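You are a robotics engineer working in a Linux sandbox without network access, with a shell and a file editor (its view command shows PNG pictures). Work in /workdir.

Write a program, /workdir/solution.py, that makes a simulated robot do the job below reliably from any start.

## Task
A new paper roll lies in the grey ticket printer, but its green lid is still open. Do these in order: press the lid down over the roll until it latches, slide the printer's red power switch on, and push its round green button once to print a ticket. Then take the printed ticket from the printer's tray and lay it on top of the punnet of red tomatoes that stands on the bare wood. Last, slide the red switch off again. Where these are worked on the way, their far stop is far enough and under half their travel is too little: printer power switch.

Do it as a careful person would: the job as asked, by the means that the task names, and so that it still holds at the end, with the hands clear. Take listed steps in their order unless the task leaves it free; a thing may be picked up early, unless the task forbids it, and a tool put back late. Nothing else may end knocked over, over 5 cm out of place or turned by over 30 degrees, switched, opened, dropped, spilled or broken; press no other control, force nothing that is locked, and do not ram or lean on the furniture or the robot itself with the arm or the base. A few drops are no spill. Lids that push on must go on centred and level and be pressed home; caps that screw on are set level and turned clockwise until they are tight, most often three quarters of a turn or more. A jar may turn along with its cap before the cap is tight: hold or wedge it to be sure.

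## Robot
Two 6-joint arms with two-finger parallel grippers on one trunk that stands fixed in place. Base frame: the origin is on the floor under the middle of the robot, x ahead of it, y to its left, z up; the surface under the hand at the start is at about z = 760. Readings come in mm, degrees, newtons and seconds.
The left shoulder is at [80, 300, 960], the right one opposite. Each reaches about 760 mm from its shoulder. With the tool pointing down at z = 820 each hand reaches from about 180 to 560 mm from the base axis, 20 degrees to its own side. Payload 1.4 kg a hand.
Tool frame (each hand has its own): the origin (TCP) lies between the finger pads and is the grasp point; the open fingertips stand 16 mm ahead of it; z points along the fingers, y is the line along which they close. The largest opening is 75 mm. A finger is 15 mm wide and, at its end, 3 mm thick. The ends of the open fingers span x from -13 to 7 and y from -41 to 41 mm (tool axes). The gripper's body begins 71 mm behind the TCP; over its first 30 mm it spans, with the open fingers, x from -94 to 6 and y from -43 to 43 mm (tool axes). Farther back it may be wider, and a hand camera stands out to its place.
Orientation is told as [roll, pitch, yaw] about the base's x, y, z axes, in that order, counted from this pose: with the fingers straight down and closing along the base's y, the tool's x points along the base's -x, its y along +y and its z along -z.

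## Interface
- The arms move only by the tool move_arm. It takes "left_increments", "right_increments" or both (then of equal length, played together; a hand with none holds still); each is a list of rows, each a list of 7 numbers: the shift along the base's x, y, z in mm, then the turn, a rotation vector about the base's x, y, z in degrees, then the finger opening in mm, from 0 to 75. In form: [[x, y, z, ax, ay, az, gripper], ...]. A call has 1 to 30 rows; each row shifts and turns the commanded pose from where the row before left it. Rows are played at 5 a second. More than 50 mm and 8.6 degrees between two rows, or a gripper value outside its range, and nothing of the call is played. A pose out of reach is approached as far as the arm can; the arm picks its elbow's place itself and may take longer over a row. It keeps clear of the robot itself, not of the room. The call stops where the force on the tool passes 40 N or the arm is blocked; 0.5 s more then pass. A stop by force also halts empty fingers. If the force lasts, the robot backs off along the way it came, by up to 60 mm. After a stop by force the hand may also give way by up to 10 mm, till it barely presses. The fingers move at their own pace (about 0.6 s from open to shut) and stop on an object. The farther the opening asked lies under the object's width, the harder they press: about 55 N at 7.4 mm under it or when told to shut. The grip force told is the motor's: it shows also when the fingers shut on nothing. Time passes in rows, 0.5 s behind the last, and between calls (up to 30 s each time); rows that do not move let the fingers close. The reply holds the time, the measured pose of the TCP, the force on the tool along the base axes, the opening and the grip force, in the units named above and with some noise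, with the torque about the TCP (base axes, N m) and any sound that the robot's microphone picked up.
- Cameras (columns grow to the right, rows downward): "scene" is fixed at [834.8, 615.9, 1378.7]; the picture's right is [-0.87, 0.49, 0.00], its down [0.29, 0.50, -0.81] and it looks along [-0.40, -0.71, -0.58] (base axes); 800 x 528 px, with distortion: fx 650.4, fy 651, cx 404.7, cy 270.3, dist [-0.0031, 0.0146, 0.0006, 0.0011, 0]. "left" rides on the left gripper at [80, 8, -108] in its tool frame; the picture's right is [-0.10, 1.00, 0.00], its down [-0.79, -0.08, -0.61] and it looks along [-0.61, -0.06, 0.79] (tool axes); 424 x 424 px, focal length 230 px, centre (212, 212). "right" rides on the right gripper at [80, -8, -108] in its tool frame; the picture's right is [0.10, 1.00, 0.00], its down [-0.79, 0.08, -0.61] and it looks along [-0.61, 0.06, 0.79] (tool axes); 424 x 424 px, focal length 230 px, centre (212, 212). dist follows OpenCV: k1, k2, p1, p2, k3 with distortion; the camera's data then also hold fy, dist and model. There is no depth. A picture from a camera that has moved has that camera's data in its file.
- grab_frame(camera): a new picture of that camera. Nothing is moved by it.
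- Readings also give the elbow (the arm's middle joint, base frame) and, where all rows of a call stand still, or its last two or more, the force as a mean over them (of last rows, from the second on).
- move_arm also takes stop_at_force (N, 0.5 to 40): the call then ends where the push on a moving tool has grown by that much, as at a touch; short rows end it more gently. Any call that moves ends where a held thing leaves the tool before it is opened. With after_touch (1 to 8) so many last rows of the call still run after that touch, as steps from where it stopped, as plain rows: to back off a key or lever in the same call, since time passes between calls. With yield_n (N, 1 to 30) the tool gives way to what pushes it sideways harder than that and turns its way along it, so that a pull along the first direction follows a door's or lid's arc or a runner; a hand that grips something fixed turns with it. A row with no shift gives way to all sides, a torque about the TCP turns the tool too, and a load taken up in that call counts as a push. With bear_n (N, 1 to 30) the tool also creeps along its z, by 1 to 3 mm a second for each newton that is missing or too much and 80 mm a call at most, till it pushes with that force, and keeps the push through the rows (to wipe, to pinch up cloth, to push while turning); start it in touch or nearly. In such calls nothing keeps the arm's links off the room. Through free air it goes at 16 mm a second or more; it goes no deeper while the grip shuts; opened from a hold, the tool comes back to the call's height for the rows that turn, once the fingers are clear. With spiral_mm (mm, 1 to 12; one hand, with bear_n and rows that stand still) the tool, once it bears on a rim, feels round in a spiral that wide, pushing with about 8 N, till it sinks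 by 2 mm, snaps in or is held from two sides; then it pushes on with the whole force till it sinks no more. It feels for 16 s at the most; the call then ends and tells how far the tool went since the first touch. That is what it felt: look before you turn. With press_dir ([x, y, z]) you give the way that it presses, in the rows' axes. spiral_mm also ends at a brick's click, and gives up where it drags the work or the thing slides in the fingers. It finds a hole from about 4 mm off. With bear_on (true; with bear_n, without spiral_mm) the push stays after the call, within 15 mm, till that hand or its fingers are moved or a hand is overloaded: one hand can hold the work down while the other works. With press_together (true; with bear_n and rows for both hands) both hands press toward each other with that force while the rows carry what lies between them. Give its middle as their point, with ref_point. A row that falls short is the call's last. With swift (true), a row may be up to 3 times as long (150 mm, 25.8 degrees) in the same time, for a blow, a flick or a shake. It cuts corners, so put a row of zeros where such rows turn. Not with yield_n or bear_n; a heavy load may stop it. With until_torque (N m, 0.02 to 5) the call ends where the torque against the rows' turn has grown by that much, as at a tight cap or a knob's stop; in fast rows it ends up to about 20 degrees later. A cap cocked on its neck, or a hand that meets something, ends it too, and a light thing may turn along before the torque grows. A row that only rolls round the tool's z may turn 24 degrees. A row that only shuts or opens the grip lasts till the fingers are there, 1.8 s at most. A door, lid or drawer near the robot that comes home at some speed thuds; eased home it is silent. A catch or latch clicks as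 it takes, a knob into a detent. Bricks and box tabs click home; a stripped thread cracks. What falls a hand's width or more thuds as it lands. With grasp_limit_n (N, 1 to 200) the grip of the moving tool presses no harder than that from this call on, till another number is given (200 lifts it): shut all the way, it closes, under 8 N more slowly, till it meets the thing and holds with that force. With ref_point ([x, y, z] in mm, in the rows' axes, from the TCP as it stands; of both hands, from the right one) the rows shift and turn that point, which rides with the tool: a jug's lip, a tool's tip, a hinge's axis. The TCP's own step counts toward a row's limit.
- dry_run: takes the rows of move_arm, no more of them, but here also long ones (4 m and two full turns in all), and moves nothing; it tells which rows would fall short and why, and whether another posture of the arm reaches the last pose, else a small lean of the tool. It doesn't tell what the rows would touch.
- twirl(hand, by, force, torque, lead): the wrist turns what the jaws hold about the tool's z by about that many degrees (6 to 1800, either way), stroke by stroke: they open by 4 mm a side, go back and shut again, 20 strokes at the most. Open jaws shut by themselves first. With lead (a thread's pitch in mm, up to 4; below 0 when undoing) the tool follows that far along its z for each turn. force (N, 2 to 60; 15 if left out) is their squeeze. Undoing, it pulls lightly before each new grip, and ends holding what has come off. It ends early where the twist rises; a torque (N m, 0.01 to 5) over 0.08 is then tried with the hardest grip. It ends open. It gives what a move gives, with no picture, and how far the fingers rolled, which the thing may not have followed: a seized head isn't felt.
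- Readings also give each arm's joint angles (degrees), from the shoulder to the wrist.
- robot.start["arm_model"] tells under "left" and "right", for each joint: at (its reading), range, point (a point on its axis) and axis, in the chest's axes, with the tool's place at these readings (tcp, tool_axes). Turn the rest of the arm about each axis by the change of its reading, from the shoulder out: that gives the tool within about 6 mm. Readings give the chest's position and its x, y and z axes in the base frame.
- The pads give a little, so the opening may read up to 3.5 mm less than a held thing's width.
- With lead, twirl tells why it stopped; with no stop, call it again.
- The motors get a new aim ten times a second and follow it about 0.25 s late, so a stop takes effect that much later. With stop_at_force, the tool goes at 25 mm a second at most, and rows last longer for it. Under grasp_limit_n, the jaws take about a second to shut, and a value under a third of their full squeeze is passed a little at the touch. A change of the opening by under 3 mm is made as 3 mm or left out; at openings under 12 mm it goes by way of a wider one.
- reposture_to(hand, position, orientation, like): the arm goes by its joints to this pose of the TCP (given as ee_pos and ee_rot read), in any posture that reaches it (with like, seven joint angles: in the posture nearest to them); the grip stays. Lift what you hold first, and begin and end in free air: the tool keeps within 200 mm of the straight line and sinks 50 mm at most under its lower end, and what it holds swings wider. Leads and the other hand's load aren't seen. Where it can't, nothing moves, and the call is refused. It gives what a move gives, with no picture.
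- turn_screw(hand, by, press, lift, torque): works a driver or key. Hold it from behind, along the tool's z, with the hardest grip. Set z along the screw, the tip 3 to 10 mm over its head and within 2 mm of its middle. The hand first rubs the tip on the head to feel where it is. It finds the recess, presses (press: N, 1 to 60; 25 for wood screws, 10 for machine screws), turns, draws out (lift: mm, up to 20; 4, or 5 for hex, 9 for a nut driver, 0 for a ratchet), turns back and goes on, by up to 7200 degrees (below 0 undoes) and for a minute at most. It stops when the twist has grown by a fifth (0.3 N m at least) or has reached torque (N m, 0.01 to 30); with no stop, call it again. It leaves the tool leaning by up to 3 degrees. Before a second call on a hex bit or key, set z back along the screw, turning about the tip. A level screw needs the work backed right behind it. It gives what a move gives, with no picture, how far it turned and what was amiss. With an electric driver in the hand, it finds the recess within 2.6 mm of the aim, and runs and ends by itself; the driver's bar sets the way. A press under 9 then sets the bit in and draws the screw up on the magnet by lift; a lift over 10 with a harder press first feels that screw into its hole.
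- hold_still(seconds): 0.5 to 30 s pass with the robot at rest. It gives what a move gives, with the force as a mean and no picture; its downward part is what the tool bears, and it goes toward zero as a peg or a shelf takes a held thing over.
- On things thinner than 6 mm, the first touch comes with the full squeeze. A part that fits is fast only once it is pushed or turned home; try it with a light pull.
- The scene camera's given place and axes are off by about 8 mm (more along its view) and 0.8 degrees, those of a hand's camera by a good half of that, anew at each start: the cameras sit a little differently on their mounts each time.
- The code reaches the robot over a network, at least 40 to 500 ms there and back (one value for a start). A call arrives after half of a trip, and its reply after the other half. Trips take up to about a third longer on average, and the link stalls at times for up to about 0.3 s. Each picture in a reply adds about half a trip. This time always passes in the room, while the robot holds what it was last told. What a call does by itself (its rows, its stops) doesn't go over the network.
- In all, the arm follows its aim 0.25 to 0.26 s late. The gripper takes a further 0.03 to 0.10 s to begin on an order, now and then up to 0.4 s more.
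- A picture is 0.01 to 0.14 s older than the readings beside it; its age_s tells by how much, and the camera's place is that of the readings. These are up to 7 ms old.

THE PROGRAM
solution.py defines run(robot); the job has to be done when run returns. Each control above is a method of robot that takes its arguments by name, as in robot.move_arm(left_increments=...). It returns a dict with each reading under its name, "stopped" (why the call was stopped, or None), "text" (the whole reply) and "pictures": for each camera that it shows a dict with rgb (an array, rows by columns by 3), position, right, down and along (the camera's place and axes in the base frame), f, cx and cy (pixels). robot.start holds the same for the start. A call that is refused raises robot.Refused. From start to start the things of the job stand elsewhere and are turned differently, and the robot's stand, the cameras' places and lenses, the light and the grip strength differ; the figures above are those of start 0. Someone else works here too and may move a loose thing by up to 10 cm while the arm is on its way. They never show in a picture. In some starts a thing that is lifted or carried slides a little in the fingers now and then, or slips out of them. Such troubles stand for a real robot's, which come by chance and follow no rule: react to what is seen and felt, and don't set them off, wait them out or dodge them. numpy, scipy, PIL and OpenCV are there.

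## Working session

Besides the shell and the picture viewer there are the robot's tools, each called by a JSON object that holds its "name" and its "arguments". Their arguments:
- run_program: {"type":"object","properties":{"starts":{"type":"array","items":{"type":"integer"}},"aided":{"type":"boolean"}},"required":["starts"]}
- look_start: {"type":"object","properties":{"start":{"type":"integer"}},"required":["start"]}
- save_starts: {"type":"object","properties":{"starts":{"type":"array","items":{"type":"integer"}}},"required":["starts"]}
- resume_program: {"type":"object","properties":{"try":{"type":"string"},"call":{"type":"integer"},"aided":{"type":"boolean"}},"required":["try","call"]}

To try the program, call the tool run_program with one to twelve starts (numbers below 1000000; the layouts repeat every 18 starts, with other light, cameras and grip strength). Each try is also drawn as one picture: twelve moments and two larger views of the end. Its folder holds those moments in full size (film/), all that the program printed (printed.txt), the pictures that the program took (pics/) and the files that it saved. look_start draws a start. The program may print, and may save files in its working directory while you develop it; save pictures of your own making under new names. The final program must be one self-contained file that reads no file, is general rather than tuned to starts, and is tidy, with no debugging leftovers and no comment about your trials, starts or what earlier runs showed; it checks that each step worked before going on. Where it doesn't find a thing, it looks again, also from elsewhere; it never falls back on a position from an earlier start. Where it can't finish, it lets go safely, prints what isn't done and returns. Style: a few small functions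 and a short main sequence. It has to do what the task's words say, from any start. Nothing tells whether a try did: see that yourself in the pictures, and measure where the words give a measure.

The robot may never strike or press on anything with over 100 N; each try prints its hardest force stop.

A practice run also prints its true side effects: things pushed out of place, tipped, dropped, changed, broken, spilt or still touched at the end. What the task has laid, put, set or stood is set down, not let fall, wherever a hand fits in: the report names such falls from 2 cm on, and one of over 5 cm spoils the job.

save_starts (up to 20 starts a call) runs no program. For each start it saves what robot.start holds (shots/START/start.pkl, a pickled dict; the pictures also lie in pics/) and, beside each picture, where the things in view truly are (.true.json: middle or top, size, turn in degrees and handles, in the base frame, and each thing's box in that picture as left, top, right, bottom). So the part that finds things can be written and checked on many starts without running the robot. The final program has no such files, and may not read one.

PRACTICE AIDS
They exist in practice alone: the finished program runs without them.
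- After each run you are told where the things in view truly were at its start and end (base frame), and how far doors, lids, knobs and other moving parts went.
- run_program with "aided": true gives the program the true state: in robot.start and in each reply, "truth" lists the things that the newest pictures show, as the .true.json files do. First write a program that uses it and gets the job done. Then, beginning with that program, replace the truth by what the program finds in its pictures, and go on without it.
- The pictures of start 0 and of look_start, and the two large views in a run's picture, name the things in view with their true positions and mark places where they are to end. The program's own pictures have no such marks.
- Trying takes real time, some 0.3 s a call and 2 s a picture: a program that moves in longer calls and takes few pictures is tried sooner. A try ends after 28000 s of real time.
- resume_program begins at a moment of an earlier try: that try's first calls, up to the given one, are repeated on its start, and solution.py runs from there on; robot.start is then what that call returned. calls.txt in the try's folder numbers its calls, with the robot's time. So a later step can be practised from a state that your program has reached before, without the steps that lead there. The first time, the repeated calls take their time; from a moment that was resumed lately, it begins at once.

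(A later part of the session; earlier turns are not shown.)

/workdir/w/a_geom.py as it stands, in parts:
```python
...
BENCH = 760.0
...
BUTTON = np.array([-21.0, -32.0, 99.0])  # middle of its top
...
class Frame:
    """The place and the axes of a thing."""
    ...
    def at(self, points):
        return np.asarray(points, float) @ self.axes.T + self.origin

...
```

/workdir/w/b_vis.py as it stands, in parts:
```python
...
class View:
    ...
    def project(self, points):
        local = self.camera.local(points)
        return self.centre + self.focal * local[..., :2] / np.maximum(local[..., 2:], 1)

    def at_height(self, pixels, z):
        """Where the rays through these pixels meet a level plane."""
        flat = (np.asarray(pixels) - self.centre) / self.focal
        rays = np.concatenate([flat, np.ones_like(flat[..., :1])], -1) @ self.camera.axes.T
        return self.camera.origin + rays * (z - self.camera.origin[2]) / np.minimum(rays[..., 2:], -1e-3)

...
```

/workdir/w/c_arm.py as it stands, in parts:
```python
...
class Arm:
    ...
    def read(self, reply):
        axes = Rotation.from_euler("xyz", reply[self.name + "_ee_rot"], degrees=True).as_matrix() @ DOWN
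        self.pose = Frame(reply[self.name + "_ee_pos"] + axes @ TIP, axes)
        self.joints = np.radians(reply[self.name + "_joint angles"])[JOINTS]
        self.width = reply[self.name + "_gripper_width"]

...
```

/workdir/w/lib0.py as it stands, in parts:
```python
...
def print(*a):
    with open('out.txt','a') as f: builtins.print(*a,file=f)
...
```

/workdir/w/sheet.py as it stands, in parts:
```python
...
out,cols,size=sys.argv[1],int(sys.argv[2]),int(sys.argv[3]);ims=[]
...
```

```bash
cd /workdir; cat w/c_arm.py w/d_printer.py w/dev.py w/main1.py
```

```text
# ---------------------------------------------------------------- arms

class Arm:
    """One soft arm. Poses are Frames at the fingertips, with the tool's axes."""

    def __init__(self, robot, side):
        self.robot, self.side, self.name = robot, side, "left" if side > 0 else "right"
        model = robot.start["arm_model"][self.name]
        self.points = np.array(model["point"])[JOINTS] + robot.start["chest position"]
        self.axes = np.array([model["axis"][j] / np.linalg.norm(model["axis"][j]) for j in JOINTS])
        self.zero, self.limits = np.radians(model["at"])[JOINTS], np.radians(model["range"])[JOINTS]
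        tool = Frame(np.add(model["tcp"], robot.start["chest position"]), np.array(model["tool_axes"]).T)
        self.tool = Frame(tool.at(TIP), Rotation.from_matrix(tool.axes).as_matrix())
        self.read(robot.start)
        self.aim = self.home = self.pose
        self.opening = self.width
        self.camera_shift = None

    def read(self, reply):
        axes = Rotation.from_euler("xyz", reply[self.name + "_ee_rot"], degrees=True).as_matrix() @ DOWN
        self.pose = Frame(reply[self.name + "_ee_pos"] + axes @ TIP, axes)
        self.joints = np.radians(reply[self.name + "_joint angles"])[JOINTS]
        self.width = reply[self.name + "_gripper_width"]

    def forward(self, joints):
        """The pose at these joint angles, and its Jacobian in metres and radians."""
        link, axes, points = Frame(np.zeros(3), np.eye(3)), [], []
        for axis, point, angle in zip(self.axes, self.points, joints - self.zero):
            axes.append(link.axes @ axis)
            points.append(link.at(point))
            turned = link.axes @ Rotation.from_rotvec(axis * angle).as_matrix()
            link = Frame(points[-1] - turned @ point, turned)
        pose = Frame(link.at(self.tool.origin), link.axes @ self.tool.axes)
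        return pose, np.hstack([np.cross(axes, pose.origin - points) / 1000, axes]).T

    def inverse(self, pose):
        joints = self.joints.copy()
        for _ in range(40):
            now, jacobian = self.forward(joints)
            error = np.r_[(pose.origin - now.origin) / 1000, np.radians(turn_between(now.axes, pose.axes))]
            if np.abs(error).max() < 1e-5:
                break
            step = np.linalg.solve(jacobian.T @ jacobian + 1e-4 * np.eye(6), jacobian.T @ error)
            joints = np.clip(joints + step * min(1, 0.4 / np.abs(step).max()), *self.limits.T)
        return joints

    def margin(self, pose):
        """How many degrees the tightest joint has to spare at a pose; below 0 if out of reach."""
        joints = self.inverse(pose)
        reached = self.forward(joints)[0]
        spare = np.degrees(np.minimum(joints - self.limits[:, 0], self.limits[:, 1] - joints))
        spare[2] = min(spare[2], np.degrees(joints[2]) - 20)  # a nearly straight elbow
        miss = np.linalg.norm(reached.origin - pose.origin)
        return spare.min() - miss - np.linalg.norm(turn_between(reached.axes, pose.axes))

    def move(self, *poses, opening=None, step=35.0, wait=0):
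        """Aim along straight lines through the poses. Tells whether a click was heard."""
        self.opening = self.opening if opening is None else opening
        rows, aim = [], self.aim
        for pose in poses or [aim]:
            shift = pose.at(-TIP) - aim.at(-TIP)
            twist = turn_between(aim.axes, pose.axes)
            count = int(max(np.linalg.norm(shift) / step, np.linalg.norm(twist) / min(step / 2, 8))) + 1
            rows += [[*(shift / count), *(twist / count), self.opening]] * count
            aim = pose
        rows = np.array(rows + [[0] * 6 + [self.opening]] * wait).tolist()
        click = False
        for first in range(0, len(rows), 30):
            reply = self.robot.move_arm(**{self.name + "_increments": rows[first:first + 30]})
            self.read(reply)
            click |= any("click" in line for line in reply["text"].splitlines() if line.startswith("heard"))
            if reply["stopped"]:
                self.aim = self.pose
                raise Failed(f"the {self.name} arm was stopped: {reply['stopped']}")
        self.aim = aim
        return click

    def settle(self, pose, within=1.5, tries=4, step=12.0):
        """Bring the fingertips to a pose, leading each joint by what its friction holds back."""
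        wanted = self.inverse(pose)
        for attempt in range(tries):
            now = self.inverse(self.pose)
            error = wanted - now
            lag = (self.inverse(self.aim) - now) * np.sign(error) if attempt else 0
            lead = np.clip(lag, STICTION, 3 * STICTION) * np.clip(error / np.radians(0.1), -1, 1)
            self.move(self.forward(wanted + lead)[0], step=step)
            if np.linalg.norm(self.pose.origin - pose.origin) < within:
                break

    def press(self, pose, force, step=8.0):
        """Aim so far past a pose that the fingertips push there with this force."""
        joints = self.inverse(pose)
        torques = self.forward(joints)[1][:3].T @ force
        return self.move(self.forward(joints + torques / STIFFNESS)[0], step=step, wait=1)

    def look(self):
        """A picture from the hand's camera, with the fingers marked as hiding what lies behind."""
        picture = self.robot.grab_frame(camera=self.name)["pictures"][self.name]
        if self.camera_shift is None:
            return View(picture)
        view = View(picture, self.pose.axes @ self.camera_shift)
        for points in finger_shapes(self.width, 4) + [block((-90, 8), (-46, 46), (-150, -58))]:
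            view.cover(view.hidden, self.pose.at(points - TIP))
        return view

    def align_camera(self):
        """Find out from the open fingers in the picture how the camera sits on its mount."""
        for lift in (0, 30, 60, 90):
            self.move(Frame(self.home.origin + [0, 0, 60 + lift], attitude(0, 10 + lift / 3)), opening=75)
            fingers = finger_shapes(self.width)
            shift, found = fit(self.look(), lambda x: [("dark", self.pose.at(f - TIP + x)) for f in fingers],
                               [0, 0, 0], [6, 5, 6])
            if found.min() > 0.5:
                self.camera_shift = -shift
                return
        raise Failed(f"the {self.name} camera does not show the fingers")

    def comfortable(self, poses_for, choices, spare=15):
        """The first choice whose poses all lie well within reach, else the least tight one."""
        margins = []
        for choice in choices:
            margins.append(min(self.margin(pose) for pose in poses_for(choice)))
            if margins[-1] >= spare:
                return choice
        if max(margins) < 1:
            raise Failed(f"out of the {self.name} arm's reach")
        return choices[int(np.argmax(margins))]

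    def park(self):
        """Rise, then draw back to above where the arm began."""
        high = max(self.pose.origin[2], BENCH + 210)
        self.move(Frame([*self.pose.origin[:2], high], self.pose.axes),
                  Frame([*self.home.origin[:2], high], attitude(0, 25)))


def overviews(robot, arms):
    """Pictures of the bench: from the scene camera, then from the raised hands."""
    yield View(robot.grab_frame(camera="scene")["pictures"]["scene"])
    for ahead, inward, tilt in ((0, 60, 20), (80, 160, 30)):
        for arm in arms:
            place = [arm.home.origin[0] + ahead, arm.home.origin[1] - arm.side * inward, BENCH + 300]
            arm.move(Frame(place, attitude(-15 * arm.side, tilt + 10)))
            yield arm.look()
            arm.park()
        yield View(robot.grab_frame(camera="scene")["pictures"]["scene"])


# ---------------------------------------------------------------- the printer

class Printer:
    """What is known of the printer: its frame, the lid's angle and how far the switch is slid."""

    def __init__(self, frame, lid, slid):
        self.frame, self.lid, self.slid = frame, lid, slid

    def refit(self, view, shift=8.0, lid=3.0, slid=1.0):
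        """Fit the printer to a picture, within these spreads. Tells how well it was seen, 0 to 1."""
        x, found = fit(view, lambda x: printer_shapes(self.frame.moved(x), *x[6:]),
                       [0] * 6 + [self.lid, self.slid], [shift] * 3 + [1.5, 1.5, 2.5, lid, slid])
        self.found = found
        return Printer(self.frame.moved(x), *x[6:]), np.mean([*found[:3], found[3:].mean()])

    def pose(self, point, heading, tilt, roll=0.0):
        return Frame(self.frame.at(point), self.frame.axes @ attitude(heading, tilt, roll))


def spot_printer(view):
    """The printer in a picture, from a red and a green spot that lie as switch and button do."""
    best, best_score = None, 0.45
    for red in spots(view, "red", 0.8, BENCH + SWITCH[2], (10, 30)):
        for green in spots(view, "green", 0.7, BENCH + BUTTON[2] - 3, (10, 32)):
            slid = SWITCH[1] - BUTTON[1] - np.linalg.norm((red - green)[:2])
            if -15 < slid < SWITCH_TRAVEL + 10:
                axes = turn(0, 0, bearing(red - green) - bearing(SWITCH - BUTTON))
                for lid in (60, 90, 10):
                    guess = Printer(Frame(green - axes @ (BUTTON - 3 * UP), axes), lid, max(slid, 0))
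                    printer, score = guess.refit(view, shift=4, lid=12, slid=3)
                    if score > best_score:
                        best, best_score = printer, score
    return best


def find_printer(robot, arms):
    for view in overviews(robot, arms):
        printer = spot_printer(view)
        if printer:
            level = turn(0, 0, bearing(printer.frame.axes[:, 0]))
            printer.frame = Frame(printer.frame.at(BUTTON) - level @ BUTTON, level)
            return printer
    raise Failed("the printer was not found")


def inspect(arm, printer, point, **spreads):
    """Hold the fingertips at a point over the printer and measure the printer anew."""
    for back in (0, 25, 60):
        spot = np.add(point, [-back, 0, back])
        tilt = arm.comfortable(lambda t: [printer.pose(spot, -12 * arm.side, t)], (38, 44, 50, 56))
        arm.move(printer.pose(spot, -12 * arm.side, tilt))
        view = arm.look()
        seen, score = printer.refit(view, **spreads)
        if score < 0.5 and back:
            seen, score = (spot_printer(view) or seen).refit(view, **spreads)
        note(arm, 'inspect', seen.frame.origin, turn_between(np.eye(3), seen.frame.axes), seen.lid, seen.slid, score, printer.found)
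        if score >= 0.5:
            printer.frame, printer.lid, printer.slid = seen.frame, seen.lid, seen.slid
            return view
    raise Failed("the printer was lost from view")


def close_lid(arm, printer):
    """Fold the lid down with the shut fingers and press till it latches."""
    def on_lid(angle, heading, extra, off=8.0):
        point = HINGE + turn(0, angle, 0) @ [-80, 10 * arm.side, off]
        return printer.pose(point, heading * arm.side, 36 + extra + angle / 6)

    inspect(arm, printer, [-30, 0, 210], shift=12, lid=10, slid=3)
    for forces in ((6, 9, 12), (9, 13, 17), (12, 16, 20)):
        if printer.lid < 5:
            return
        angles = np.linspace(printer.lid, 11, 7)
        heading, extra = arm.comfortable(
            lambda c: [on_lid(angles[0], *c, off=35), on_lid(angles[0], *c), on_lid(0, *c)],
            [(h, e) for e in range(0, 30, 4) for h in (-22, -32)])
        over = on_lid(angles[0], heading, extra, off=30)
        over.origin[2] = max(over.origin[2], printer.frame.at(HINGE + turn(0, printer.lid, 0) @ [-97, 0, 0])[2] + 25)
        arm.move(Frame([*arm.pose.origin[:2], max(over.origin[2], arm.pose.origin[2])], over.axes), over)
        arm.move(*[on_lid(angle, heading, extra) for angle in angles], step=10)
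        for force in forces:
            if arm.press(on_lid(2, heading, extra, off=6), -force * UP):
                break
        note(arm, 'lid', heading, extra, force, printer.frame.local(arm.pose.origin))
        arm.move(on_lid(0, heading, extra, off=50), step=20)
        printer.lid = 4
        inspect(arm, printer, [-30, 0, 175], lid=8)
    if printer.lid >= 5:
        raise Failed("the lid did not latch")


def slide_switch(arm, printer, on):
    """Push the switch sideways to its stop with the shut fingers."""
    goal, way = (SWITCH_TRAVEL, -1) if on else (0, 1)

    def beside(slid, gap, lift, choice):
        return printer.pose(SWITCH + [2, -slid - way * gap, lift], choice[0] * arm.side, choice[1])

    for force in (2.5, 3.5, 4.5, None):
        inspect(arm, printer, [-35, 25, 150], slid=12)
        if abs(printer.slid - goal) < 3:
            return
        if force is None:
            raise Failed("the power switch did not slide")
        choice = arm.comfortable(lambda c: [beside(s, 18, z, c) for s in (0, SWITCH_TRAVEL) for z in (0, 25)],
                                 [(h, t) for t in (36, 42, 48, 54) for h in (0, -12)])
        arm.settle(beside(printer.slid, 19, 20, choice), within=3, step=25)
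        arm.settle(beside(printer.slid, 19, -1, choice), within=2)
        note(arm, 'beside', choice, printer.frame.local(arm.pose.origin))
        arm.move(beside(goal, 11, -3, choice), step=6)
        click = arm.press(beside(goal, 11, -3, choice), printer.frame.axes @ [0, way * force, -0.5])
        note(arm, 'slid', click, printer.frame.local(arm.pose.origin))
        arm.move(beside(goal, 22, 0, choice), beside(goal, 22, 40, choice), step=12)
        printer.slid = (printer.slid + 3 * goal) / 4


def push_button(arm, printer):
    """One push on the print button: the force only rises till the click."""
    def over(lift, choice):
        return printer.pose(BUTTON + [3, 0, 3 + lift], choice[0] * arm.side, choice[1])

    inspect(arm, printer, [-35, -15, 150])
    choice = arm.comfortable(lambda c: [over(0, c), over(25, c)],
                             [(h, t) for t in (30, 36, 42, 48, 54) for h in (-15, -30)])
    arm.settle(over(20, choice), within=3, step=25)
    arm.settle(over(6, choice))
    for force in (5.5, 8, 11):
        if arm.press(over(-1, choice), -force * UP):
            break
    note(arm, 'button', choice, force, printer.frame.local(arm.pose.origin))
    arm.move(over(45, choice), step=20)


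import pickle
def note(arm, *a):
    def f(x):
        if isinstance(x,np.ndarray): return str(np.round(x,1).tolist())
        if isinstance(x,(float,np.floating)): return f'{x:.2f}'
        return str(x)
    with open('out.txt','a') as o: print(arm.name[0] if arm else '-',*map(f,a),file=o)
def run(robot):
    arms=[Arm(robot,1),Arm(robot,-1)]
    for a in arms: a.align_camera();note(a,'cam',a.camera_shift)
    printer=find_printer(robot,arms);note(None,'scene',printer.frame.origin,bearing(printer.frame.axes[:,0]),printer.lid,printer.slid)
    arm=arms[0] if printer.frame.origin[1]>0 else arms[1]
    arm.park();arm.move(opening=0)
    close_lid(arm,printer)
    slide_switch(arm,printer,True)
    push_button(arm,printer)
    inspect(arm,printer,[-80,0,150])
    slide_switch(arm,printer,False)
    arm.park()
    st=dict(start={k:v for k,v in robot.start.items() if k!='pictures'},p=(printer.frame.origin,printer.frame.axes),arms=[(a.aim.origin,a.aim.axes,a.opening,a.camera_shift) for a in arms])
    pickle.dump(st,open('state.pkl','wb'))
```

```bash
cd /workdir; python - <<'E'
s=open('w/d_printer.py').read()
s=s.replace("""            printer.frame = Frame(printer.frame.at(BUTTON) - level @ BUTTON, level)
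""","""            button = view.at_height(view.project(printer.frame.at(BUTTON)), BENCH + BUTTON[2])
            printer.frame = Frame(button - level @ BUTTON, level)
""")
open('w/d_printer.py','w').write(s)
E
cat > w/mk.sh <<'E'
#!/bin/bash
cd /workdir; cat w/a_geom.py w/b_vis.py w/c_arm.py w/d_printer.py $(ls w/e_ticket.py 2>/dev/null) w/dev.py w/$1 > solution.py; python -c "import ast;ast.parse(open('solution.py').read())"
E
chmod +x w/mk.sh; w/mk.sh main1.py; cat w/o.sh w/sheet.py; python - <<'E'
import json,glob
for i in range(18):
    t=json.load(open(glob.glob(f'/workdir/shots/{i}/pics/*scene.true.json')[0]))
    t=t if isinstance(t,list) else t.get('things',t)
    print(i,[(o['name'][:12],o.get('middle',o.get('top')),o.get('turn')) for o in t if 'printer'==o['name'][-7:] or 'punnet' in o['name']])
E
```

```text
#!/bin/bash
cut -c1-${2:-190} runs/$1/out.txt | paste -sd' ' | sed 's/ \([a-z0-9/-]* [lr] [0-9]\)/\n\1/g'
import sys,cv2,numpy as np
# sheet.py out cols size files...
out,cols,size=sys.argv[1],int(sys.argv[2]),int(sys.argv[3]);ims=[]
for f in sys.argv[4:]:
    im=cv2.imread(f);s=size/im.shape[1];im=cv2.resize(im,None,fx=s,fy=s,interpolation=cv2.INTER_CUBIC if s>1 else cv2.INTER_AREA)
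    cv2.putText(im,f.split('/')[1][:14]+' '+f.split('/')[-1][:-4],(4,16),0,.5,(0,255,255),1);ims.append(im)
H=max(i.shape[0] for i in ims);ims=[cv2.copyMakeBorder(i,0,H-i.shape[0],0,size-i.shape[1],0) for i in ims]
while len(ims)%cols: ims.append(0*ims[0])
cv2.imwrite(out,np.vstack([np.hstack(ims[i:i+cols]) for i in range(0,len(ims),cols)]))
0 [('tomato punne', None, None), ('ticket print', None, None)]
1 [('tomato punne', None, None), ('ticket print', None, None)]
2 [('tomato punne', None, None), ('ticket print', None, None)]
3 [('tomato punne', None, None), ('ticket print', None, None)]
4 [('tomato punne', None, None), ('ticket print', None, None)]
5 [('tomato punne', None, None), ('ticket print', None, None)]
6 [('tomato punne', None, None), ('ticket print', None, None)]
7 [('tomato punne', None, None), ('ticket print', None, None)]
8 [('tomato punne', None, None), ('ticket print', None, None)]
9 [('tomato punne', None, None), ('ticket print', None, None)]
10 [('tomato punne', None, None), ('ticket print', None, None)]
11 [('tomato punne', None, None), ('ticket print', None, None)]
12 [('tomato punne', None, None), ('ticket print', None, None)]
13 [('tomato punne', None, None), ('ticket print', None, None)]
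14 [('tomato punne', None, None), ('ticket print', None, None)]
15 [('tomato punne', None, None), ('ticket print', None, None)]
16 [('tomato punne', None, None), ('ticket print', None, None)]
17 [('tomato punne', None, None), ('ticket print', None, None)]
```

{"name": "run_program", "arguments": {"starts": [12,0,1]}}

```text
start 12: the program ran to its end; ended at 51 s after 44 calls; force stops 0; side effects: none; picture: runs/008_start12/film.png
truly, at the start (base frame, mm): printer lid middle [686.0, 20.0, 899.0], turned to 59.6 degrees (shut 0.0, open 105.0); printer power switch middle [573.0, 63.0, 859.0], slid to 0.0 (shut 0.0, open 24.0); print button middle [575.0, -12.0, 856.0], slid to -0.0 (shut 0.0, open 3.0); tomato punnet middle [574.0, -270.0, 793.0], turned 136.0 degrees; scrap tub middle [450.0, -535.0, 825.0], turned -88.0 degrees; tools drawer middle [517.0, -405.0, 651.0], slid to 0.0 (shut 0.0, open 340.0); supplies drawer middle [517.0, 85.0, 651.0], slid to 0.0 (shut 0.0, open 340.0); printer lid release lever middle [631.0, -53.0, 834.0], slid to -0.0 (shut 0.0, open 6.0); ticket printer middle [596.0, 20.0, 806.0], turned -90.0 degrees; ticket roll middle [656.0, 20.0, 814.0], turned 0.0 degrees
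truly, at the end (base frame, mm): printer lid middle [662.0, 20.0, 857.0], turned to 0.2 degrees (shut 0.0, open 105.0); printer power switch middle [573.0, 61.0, 859.0], slid to 2.5 (shut 0.0, open 24.0); print button middle [575.0, -12.0, 856.0], slid to -0.0 (shut 0.0, open 3.0); tomato punnet middle [574.0, -270.0, 793.0], turned 136.0 degrees; scrap tub middle [450.0, -535.0, 825.0], turned -88.0 degrees; tools drawer middle [517.0, -405.0, 651.0], slid to 0.0 (shut 0.0, open 340.0); printer lid release lever middle [631.0, -53.0, 834.0], slid to -0.0 (shut 0.0, open 6.0); ticket printer middle [597.0, 20.0, 806.0], turned -90.0 degrees; ticket roll middle [656.0, 20.0, 814.0], turned 0.0 degrees; label strip middle [750.0, -510.0, 760.0], turned -89.0 degrees
truly, parts that move: printer lid turns from 0 (shut) to 105 (open) degrees: 59.6 at the start, -0 to 59.6 on the way, 0.2 at the end; printer power switch slides from 0 (shut) to 24 (open) mm: 0 at the start, 0 to 24 on the way, 2.5 at the end; print button slides from 0 (shut) to 3 (open) mm: -0 at the start, -0 to 3 on the way, -0 at the end; tools drawer slides from 0 (shut) to 340 (open) mm: 0 at the start, 0 to 0 on the way, 0 at the end; supplies drawer slides from 0 (shut) to 340 (open) mm: 0 at the start, 0 to 0 on the way, 0 at the end; printer lid release lever slides from 0 (shut) to 6 (open) mm: -0 at the start, -0 to -0 on the way, -0 at the end; packing scale tare button slides from 0 (shut) to 2 (open) mm: -0 at the start, -0 to -0 on the way, -0 at the end

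start 0: the program ran to its end; ended at 73 s after 55 calls; force stops 0; side effects: none; picture: runs/008_start0/film.png
truly, at the start (base frame, mm): printer lid middle [686.0, 20.0, 899.0], turned to 59.6 degrees (shut 0.0, open 105.0); printer power switch middle [573.0, 63.0, 859.0], slid to 0.0 (shut 0.0, open 24.0); print button middle [575.0, -12.0, 856.0], slid to -0.0 (shut 0.0, open 3.0); tomato punnet middle [475.0, -251.0, 793.0], turned -148.0 degrees; scrap tub middle [450.0, -535.0, 825.0], turned -88.0 degrees; tools drawer middle [517.0, -405.0, 651.0], slid to 0.0 (shut 0.0, open 340.0); supplies drawer middle [517.0, 85.0, 651.0], slid to 0.0 (shut 0.0, open 340.0); printer lid release lever middle [631.0, -53.0, 834.0], slid to -0.0 (shut 0.0, open 6.0); ticket printer middle [596.0, 20.0, 806.0], turned -90.0 degrees; ticket roll middle [656.0, 20.0, 814.0], turned 0.0 degrees; label strip middle [750.0, -510.0, 760.0], turned -89.0 degrees; vegetable label middle [750.0, -522.0, 761.0], turned -89.0 degrees
truly, at the end (base frame, mm): printer lid middle [662.0, 20.0, 857.0], turned to 0.2 degrees (shut 0.0, open 105.0); printer power switch middle [573.0, 63.0, 859.0], slid to -0.0 (shut 0.0, open 24.0); print button middle [575.0, -12.0, 856.0], slid to -0.0 (shut 0.0, open 3.0); tomato punnet middle [475.0, -251.0, 793.0], turned -148.0 degrees; scrap tub middle [450.0, -535.0, 825.0], turned -88.0 degrees; tools drawer middle [517.0, -405.0, 651.0], slid to 0.0 (shut 0.0, open 340.0); ticket printer middle [596.0, 20.0, 806.0], turned -90.0 degrees; ticket roll middle [656.0, 20.0, 814.0], turned 0.0 degrees; label strip middle [750.0, -510.0, 760.0], turned -89.0 degrees
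truly, parts that move: printer lid turns from 0 (shut) to 105 (open) degrees: 59.6 at the start, -0 to 59.6 on the way, 0.2 at the end; printer power switch slides from 0 (shut) to 24 (open) mm: 0 at the start, 0 to 24 on the way, -0 at the end; print button slides from 0 (shut) to 3 (open) mm: -0 at the start, -0 to 3 on the way, -0 at the end; tools drawer slides from 0 (shut) to 340 (open) mm: 0 at the start, 0 to 0 on the way, 0 at the end; supplies drawer slides from 0 (shut) to 340 (open) mm: 0 at the start, 0 to 0 on the way, 0 at the end; printer lid release lever slides from 0 (shut) to 6 (open) mm: -0 at the start, -0 to -0 on the way, -0 at the end; packing scale tare button slides from 0 (shut) to 2 (open) mm: -0 at the start, -0 to -0 on the way, -0 at the end

start 1: the program ran to its end; ended at 53 s after 42 calls; force stops 0; side effects: none; picture: runs/008_start1/film.png
truly, at the start (base frame, mm): printer lid middle [636.0, 20.0, 899.0], turned to 59.6 degrees (shut 0.0, open 105.0); printer power switch middle [523.0, 63.0, 859.0], slid to 0.0 (shut 0.0, open 24.0); print button middle [525.0, -12.0, 856.0], slid to -0.0 (shut 0.0, open 3.0); tomato punnet middle [507.0, -173.0, 793.0], turned 68.0 degrees; scrap tub middle [400.0, -535.0, 825.0], turned -88.0 degrees; printer lid release lever middle [581.0, -53.0, 834.0], slid to -0.0 (shut 0.0, open 6.0); supplies drawer middle [467.0, 85.0, 651.0], slid to 0.0 (shut 0.0, open 340.0); ticket printer middle [546.0, 20.0, 806.0], turned -90.0 degrees; ticket roll middle [606.0, 20.0, 814.0], turned 0.0 degrees; label strip middle [700.0, -510.0, 760.0], turned -89.0 degrees; vegetable label middle [700.0, -522.0, 761.0], turned -89.0 degrees; backing paper middle [702.0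, -607.0, 760.0], turned to -0.0 degrees (shut 0.0, open 150.0)
truly, at the end (base frame, mm): printer lid middle [612.0, 20.0, 857.0], turned to 0.2 degrees (shut 0.0, open 105.0); printer power switch middle [523.0, 63.0, 859.0], slid to -0.0 (shut 0.0, open 24.0); print button middle [525.0, -12.0, 856.0], slid to -0.0 (shut 0.0, open 3.0); tomato punnet middle [507.0, -173.0, 793.0], turned 68.0 degrees; scrap tub middle [400.0, -535.0, 825.0], turned -88.0 degrees; printer lid release lever middle [581.0, -52.0, 834.0], slid to -0.0 (shut 0.0, open 6.0); ticket printer middle [547.0, 20.0, 806.0], turned -90.0 degrees; ticket roll middle [606.0, 20.0, 814.0], turned 0.0 degrees; label strip middle [700.0, -510.0, 760.0], turned -89.0 degrees; vegetable label middle [700.0, -522.0, 761.0], turned -89.0 degrees
truly, parts that move: printer lid turns from 0 (shut) to 105 (open) degrees: 59.6 at the start, -0 to 59.6 on the way, 0.2 at the end; printer power switch slides from 0 (shut) to 24 (open) mm: 0 at the start, 0 to 24 on the way, -0 at the end; print button slides from 0 (shut) to 3 (open) mm: -0 at the start, -0 to 3 on the way, -0 at the end; printer lid release lever slides from 0 (shut) to 6 (open) mm: -0 at the start, -0 to -0 on the way, -0 at the end; supplies drawer slides from 0 (shut) to 340 (open) mm: 0 at the start, 0 to 0 on the way, 0 at the end; backing paper turns from 0 (shut) to 150 (open) degrees: -0 at the start, -0 to -0 on the way, -0 at the end; packing scale tare button slides from 0 (shut) to 2 (open) mm: -0 at the start, -0 to -0 on the way, -0 at the end
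```

```bash
cd /workdir; for s in 12 0 1; do echo == $s; cat runs/008_start$s/out.txt; done; ls runs/008_start12 runs/008_start12/pics; cat runs/008_start12/calls.txt | cut -c1-120 | tail -20
```

```text
== 12
l cam [-2.8, 1.6, -2.5]
r cam [-2.7, 4.0, 5.6]
- scene [601.8, 23.0, 760.0] -0.47 61.32 -0.12
l inspect [601.2, 16.5, 761.6] [-0.3, -1.4, 0.7] 59.73 0.39 0.72 [1.0, 1.0, 0.8, 0.6, 0.0, 0.0, 0.0]
l lid -22 12 6 [28.6, 14.0, 102.4]
l inspect [601.3, 17.3, 763.0] [0.1, -1.5, 1.6] 0.14 0.17 0.75 [1.0, 1.0, 0.8, 0.6, 0.0, 0.0, 0.2]
l inspect [602.9, 19.7, 762.6] [-0.2, -1.6, 1.6] 0.14 0.17 0.80 [1.0, 1.0, 0.8, 0.7, 0.0, 0.0, 1.0]
l beside (0, 36) [-21.5, 62.4, 98.1]
l slid True [-22.3, 25.6, 99.4]
l inspect [601.1, 16.1, 762.0] [-0.3, -1.3, 0.8] 0.25 24.16 0.81 [1.0, 1.0, 0.8, 0.6, 0.0, 0.0, 1.0]
l inspect [600.1, 16.7, 761.0] [0.1, -1.3, 1.6] 0.19 24.03 0.73 [1.0, 1.0, 0.8, 0.5, 0.0, 0.0, 0.0]
l button (-15, 36) 5.50 [-20.2, -30.0, 100.0]
l inspect [602.5, 16.6, 762.7] [-0.5, -1.5, 1.0] -0.37 24.21 0.74 [0.8, 1.0, 0.7, 0.6, 0.2, 0.4, 0.8]
l inspect [601.7, 18.6, 761.0] [-0.2, -1.3, 1.3] 0.21 24.23 0.81 [1.0, 1.0, 0.8, 0.6, 0.0, 0.0, 1.0]
l beside (0, 36) [-19.8, 0.9, 97.8]
l slid False [-19.7, 29.9, 96.8]
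l inspect [602.6, 19.2, 762.1] [-0.3, -1.5, 1.4] 0.13 2.75 0.80 [1.0, 1.0, 0.8, 0.7, 0.0, 0.0, 1.0]
== 0
l cam [3.5, -5.7, -4.9]
r cam [-4.0, -1.4, 3.9]
- scene [592.7, 9.3, 760.0] -0.86 61.20 -0.30
l inspect [606.1, 6.5, 770.6] [-1.5, -2.9, 0.1] 60.05 0.37 0.71 [1.0, 1.0, 0.7, 0.6, 0.0, 0.0, 0.0]
l lid -22 12 6 [28.9, 13.9, 101.4]
l inspect [603.9, 7.6, 770.0] [-1.8, -3.1, -0.1] 0.20 0.31 0.74 [1.0, 1.0, 0.7, 0.5, 0.0, 0.0, 0.5]
l inspect [604.8, 10.3, 770.4] [-1.9, -3.0, 0.0] 0.02 0.11 0.76 [1.0, 1.0, 0.7, 0.6, 0.0, 0.0, 1.0]
l beside (0, 36) [-20.9, 62.5, 96.3]
l slid True [-21.3, 25.9, 101.6]
l inspect [603.1, 7.9, 769.9] [-1.7, -2.7, -0.3] 0.30 24.14 0.79 [1.0, 1.0, 0.8, 0.5, 0.0, 0.0, 1.0]
l inspect [603.2, 7.3, 768.8] [-1.9, -3.0, -0.3] -0.07 24.29 0.72 [1.0, 1.0, 0.7, 0.5, 0.0, 0.0, 0.2]
l button (-15, 36) 5.50 [-21.5, -30.3, 97.6]
l inspect [603.1, 7.2, 771.6] [-1.9, -2.9, -0.0] -0.53 24.21 0.81 [0.9, 1.0, 0.7, 0.6, 0.2, 0.6, 1.0]
l inspect [604.8, 9.6, 769.6] [-1.9, -3.0, -0.1] 0.14 24.28 0.77 [1.0, 1.0, 0.7, 0.6, 0.0, 0.0, 1.0]
l beside (0, 36) [-21.1, 0.3, 96.3]
l slid False [-18.0, 31.0, 95.6]
l inspect [604.8, 11.1, 770.1] [-1.8, -2.9, 0.1] 0.04 3.15 0.76 [1.0, 1.0, 0.6, 0.6, 0.0, 0.0, 1.0]
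l beside (0, 36) [-22.0, 21.2, 97.2]
l slid True [-19.6, 34.5, 94.9]
l inspect [604.9, 10.9, 770.7] [-1.8, -3.0, 0.0] 0.24 0.07 0.77 [1.0, 1.0, 0.7, 0.6, 0.0, 0.0, 1.0]
== 1
l cam [6.3, 0.6, -4.6]
r cam [-0.5, 0.2, 12.2]
- scene [560.3, 36.1, 760.0] 0.57 61.34 -0.42
l inspect [550.4, 21.4, 756.6] [0.5, -0.5, 0.6] 60.45 -0.13 0.67 [1.0, 1.0, 0.7, 0.0, 0.0, 0.0, 0.0]
l lid -22 4 6 [32.0, 13.0, 105.2]
l inspect [549.4, 21.6, 758.5] [0.5, -0.5, 1.2] 0.22 0.05 0.67 [1.0, 1.0, 0.7, 0.0, 0.0, 0.0, 0.0]
l inspect [549.9, 22.3, 758.8] [-0.6, -0.6, 0.1] -0.15 1.28 0.59 [0.7, 1.0, 0.7, 0.0, 0.0, 0.0, 0.0]
l beside (0, 36) [-21.7, 60.7, 98.2]
l slid True [-23.7, 24.5, 98.5]
l inspect [545.4, 19.9, 758.8] [-0.6, -0.1, -0.8] 0.03 26.10 0.60 [0.6, 1.0, 0.8, 0.0, 0.0, 0.0, 0.0]
l inspect [544.4, 21.5, 760.1] [-0.1, -0.1, 0.3] -0.30 26.13 0.57 [0.6, 1.0, 0.7, 0.0, 0.0, 0.0, 0.0]
l button (-15, 30) 5.50 [-23.1, -30.7, 98.8]
l inspect [545.4, 21.1, 760.2] [-0.5, -0.0, -1.6] -1.14 25.91 0.63 [1.0, 1.0, 0.5, 0.0, 0.0, 0.0, 0.0]
l inspect [546.4, 23.2, 759.0] [-0.4, 0.1, -0.7] 0.14 26.54 0.61 [0.6, 1.0, 0.9, 0.0, 0.0, 0.0, 0.0]
l beside (0, 36) [-20.6, -2.5, 98.3]
l slid True [-18.6, 30.3, 95.8]
l inspect [548.0, 23.2, 758.8] [-0.6, -0.2, -0.3] 0.05 2.32 0.62 [0.7, 1.0, 0.8, 0.0, 0.0, 0.0, 0.0]
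runs/008_start12:
calls.txt
film
film.png
out.txt
pics
printed.txt
solution.py
state.pkl

runs/008_start12/pics:
000_left.json
000_left.png
000_right.json
000_right.png
000_scene.json
000_scene.png
002_left.json
002_left.png
004_right.json
004_right.png
005_scene.json
005_scene.png
010_left.json
010_left.png
018_left.json
018_left.png
020_left.json
020_left.png
028_left.json
028_left.png
031_left.json
031_left.png
038_left.json
038_left.png
040_left.json
040_left.png
051_left.json
051_left.png
25 30.0 s move_arm
26 30.1 s grab_frame
27 31.2 s move_arm
28 31.9 s move_arm
29 34.1 s move_arm
30 35.7 s move_arm
31 36.9 s move_arm
32 36.9 s grab_frame
33 38.0 s move_arm
34 38.1 s grab_frame
35 39.2 s move_arm
36 40.4 s move_arm
37 41.1 s move_arm
38 42.1 s move_arm
39 43.9 s move_arm
40 45.3 s move_arm
41 47.2 s move_arm
42 48.2 s move_arm
43 48.2 s grab_frame
44 51.1 s move_arm
```

View /workdir/runs/008_start12/film.png

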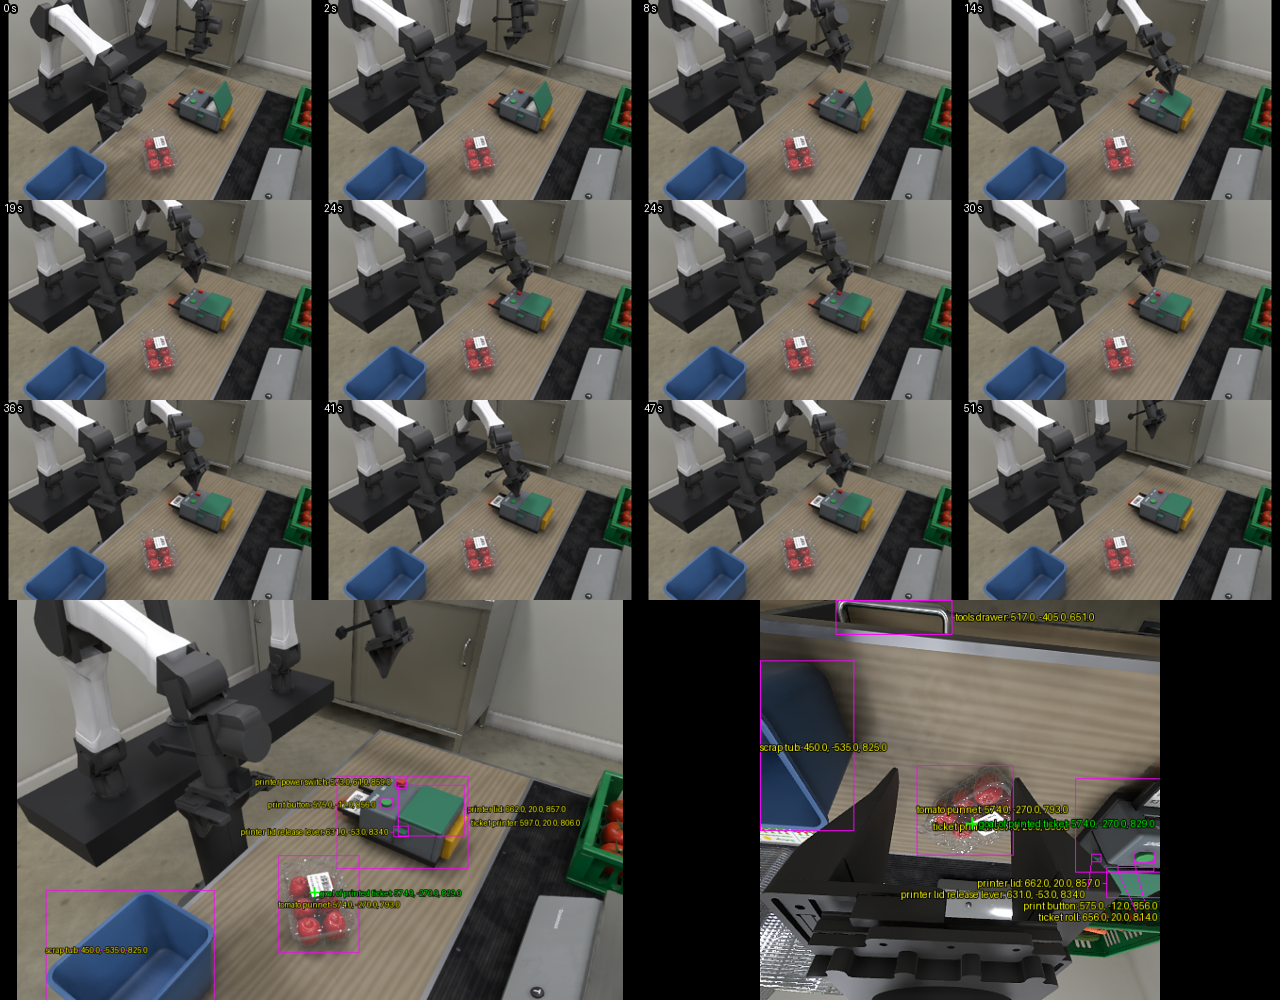

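```bash
cd /workdir; ls runs/008_start1/pics | grep left.png; python w/sheet.py w/z.png 3 424 $(ls runs/008_start1/pics/*left.png | sed -n '3p;5p;8p') $(ls runs/008_start0/pics/*left.png | sed -n '3p;5p;8p')
```

```text
000_left.png
002_left.png
010_left.png
018_left.png
020_left.png
028_left.png
031_left.png
038_left.png
040_left.png
049_left.png
```

View /workdir/w/z.png

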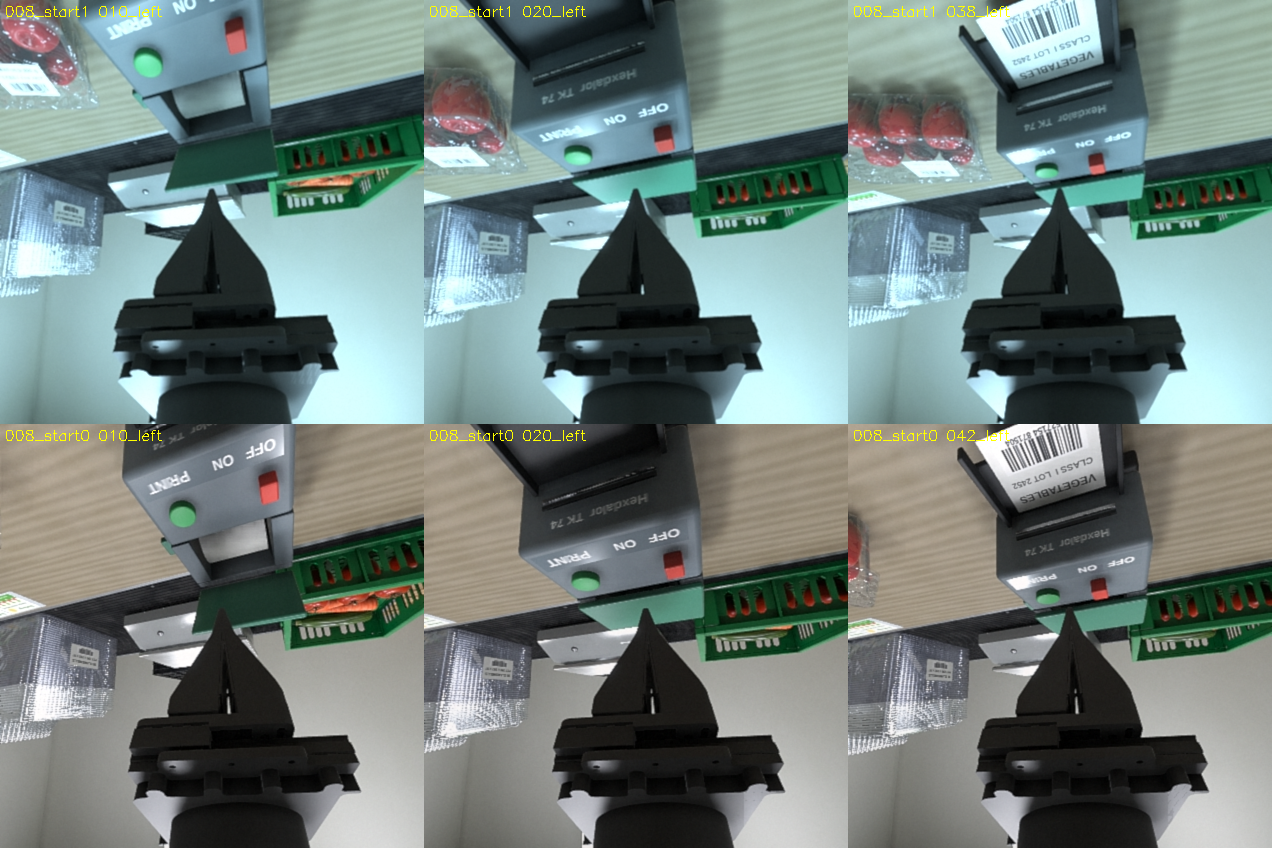

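```bash
cd /workdir; python - <<'E'
import pickle,numpy as np
for i in range(18):
    s=pickle.load(open(f'shots/{i}/start.pkl','rb'));out=[]
    for c in ('left','right','scene'):
        im=s['pictures'][c]['rgb'].astype(float)
        if c!='scene':
            p=im[315:420,150:275].reshape(-1,3);p=p[p.max(1)<235];m=p.mean(0)
        else:
            p=im.reshape(-1,3);p=p[(p.max(1)<240)&(p.min(1)>30)];m=np.median(p/p[:,1:2],0)*np.median(p[:,1])
        out.append(f'{c[0]} {m[0]/m[1]:.2f} {m[2]/m[1]:.2f} ({m[1]:3.0f})')
    print(i,' | '.join(out))
E
python w/sheet.py w/z.png 6 212 $(for i in $(seq 0 17); do ls shots/$i/pics/*left.png shots/$i/pics/*right.png; done)
```

```text
0 l 0.99 0.99 ( 40) | r 1.00 0.98 ( 60) | s 1.00 0.95 (137)
1 l 0.77 1.07 ( 49) | r 1.03 0.91 ( 53) | s 1.02 0.90 (142)
2 l 1.04 0.88 ( 37) | r 1.03 0.94 ( 46) | s 1.10 0.82 (136)
3 l 0.97 0.94 ( 45) | r 0.95 1.01 ( 47) | s 1.01 0.88 (118)
4 l 1.06 0.93 ( 48) | r 1.06 0.88 ( 56) | s 1.06 0.84 (145)
5 l 1.03 0.99 ( 37) | r 1.00 0.99 ( 36) | s 1.00 0.94 (117)
6 l 0.95 0.93 ( 41) | r 1.04 0.97 ( 44) | s 1.06 0.90 (125)
7 l 0.96 0.97 ( 43) | r 1.03 0.92 ( 49) | s 1.02 0.88 (125)
8 l 0.94 0.88 ( 37) | r 0.98 0.97 ( 44) | s 1.06 0.84 (121)
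9 l 1.00 0.92 ( 33) | r 0.98 1.00 ( 47) | s 1.03 0.88 (121)
10 l 1.06 0.91 ( 36) | r 1.06 0.93 ( 55) | s 1.07 0.89 (128)
11 l 0.88 0.79 ( 31) | r 0.91 1.02 ( 48) | s 1.02 0.88 (127)
12 l 1.04 0.94 ( 36) | r 1.04 0.96 ( 54) | s 1.03 0.94 (110)
13 l 0.93 0.90 ( 40) | r 1.02 0.96 ( 51) | s 1.04 0.85 (146)
14 l 0.88 1.02 ( 36) | r 0.96 1.01 ( 37) | s 0.98 0.89 (122)
15 l 1.04 0.85 ( 42) | r 1.03 0.93 ( 47) | s 1.07 0.82 (128)
16 l 0.94 0.89 ( 46) | r 1.02 0.95 ( 53) | s 1.00 0.91 (122)
17 l 1.02 0.88 ( 41) | r 1.02 0.94 ( 34) | s 1.04 0.88 (112)
```

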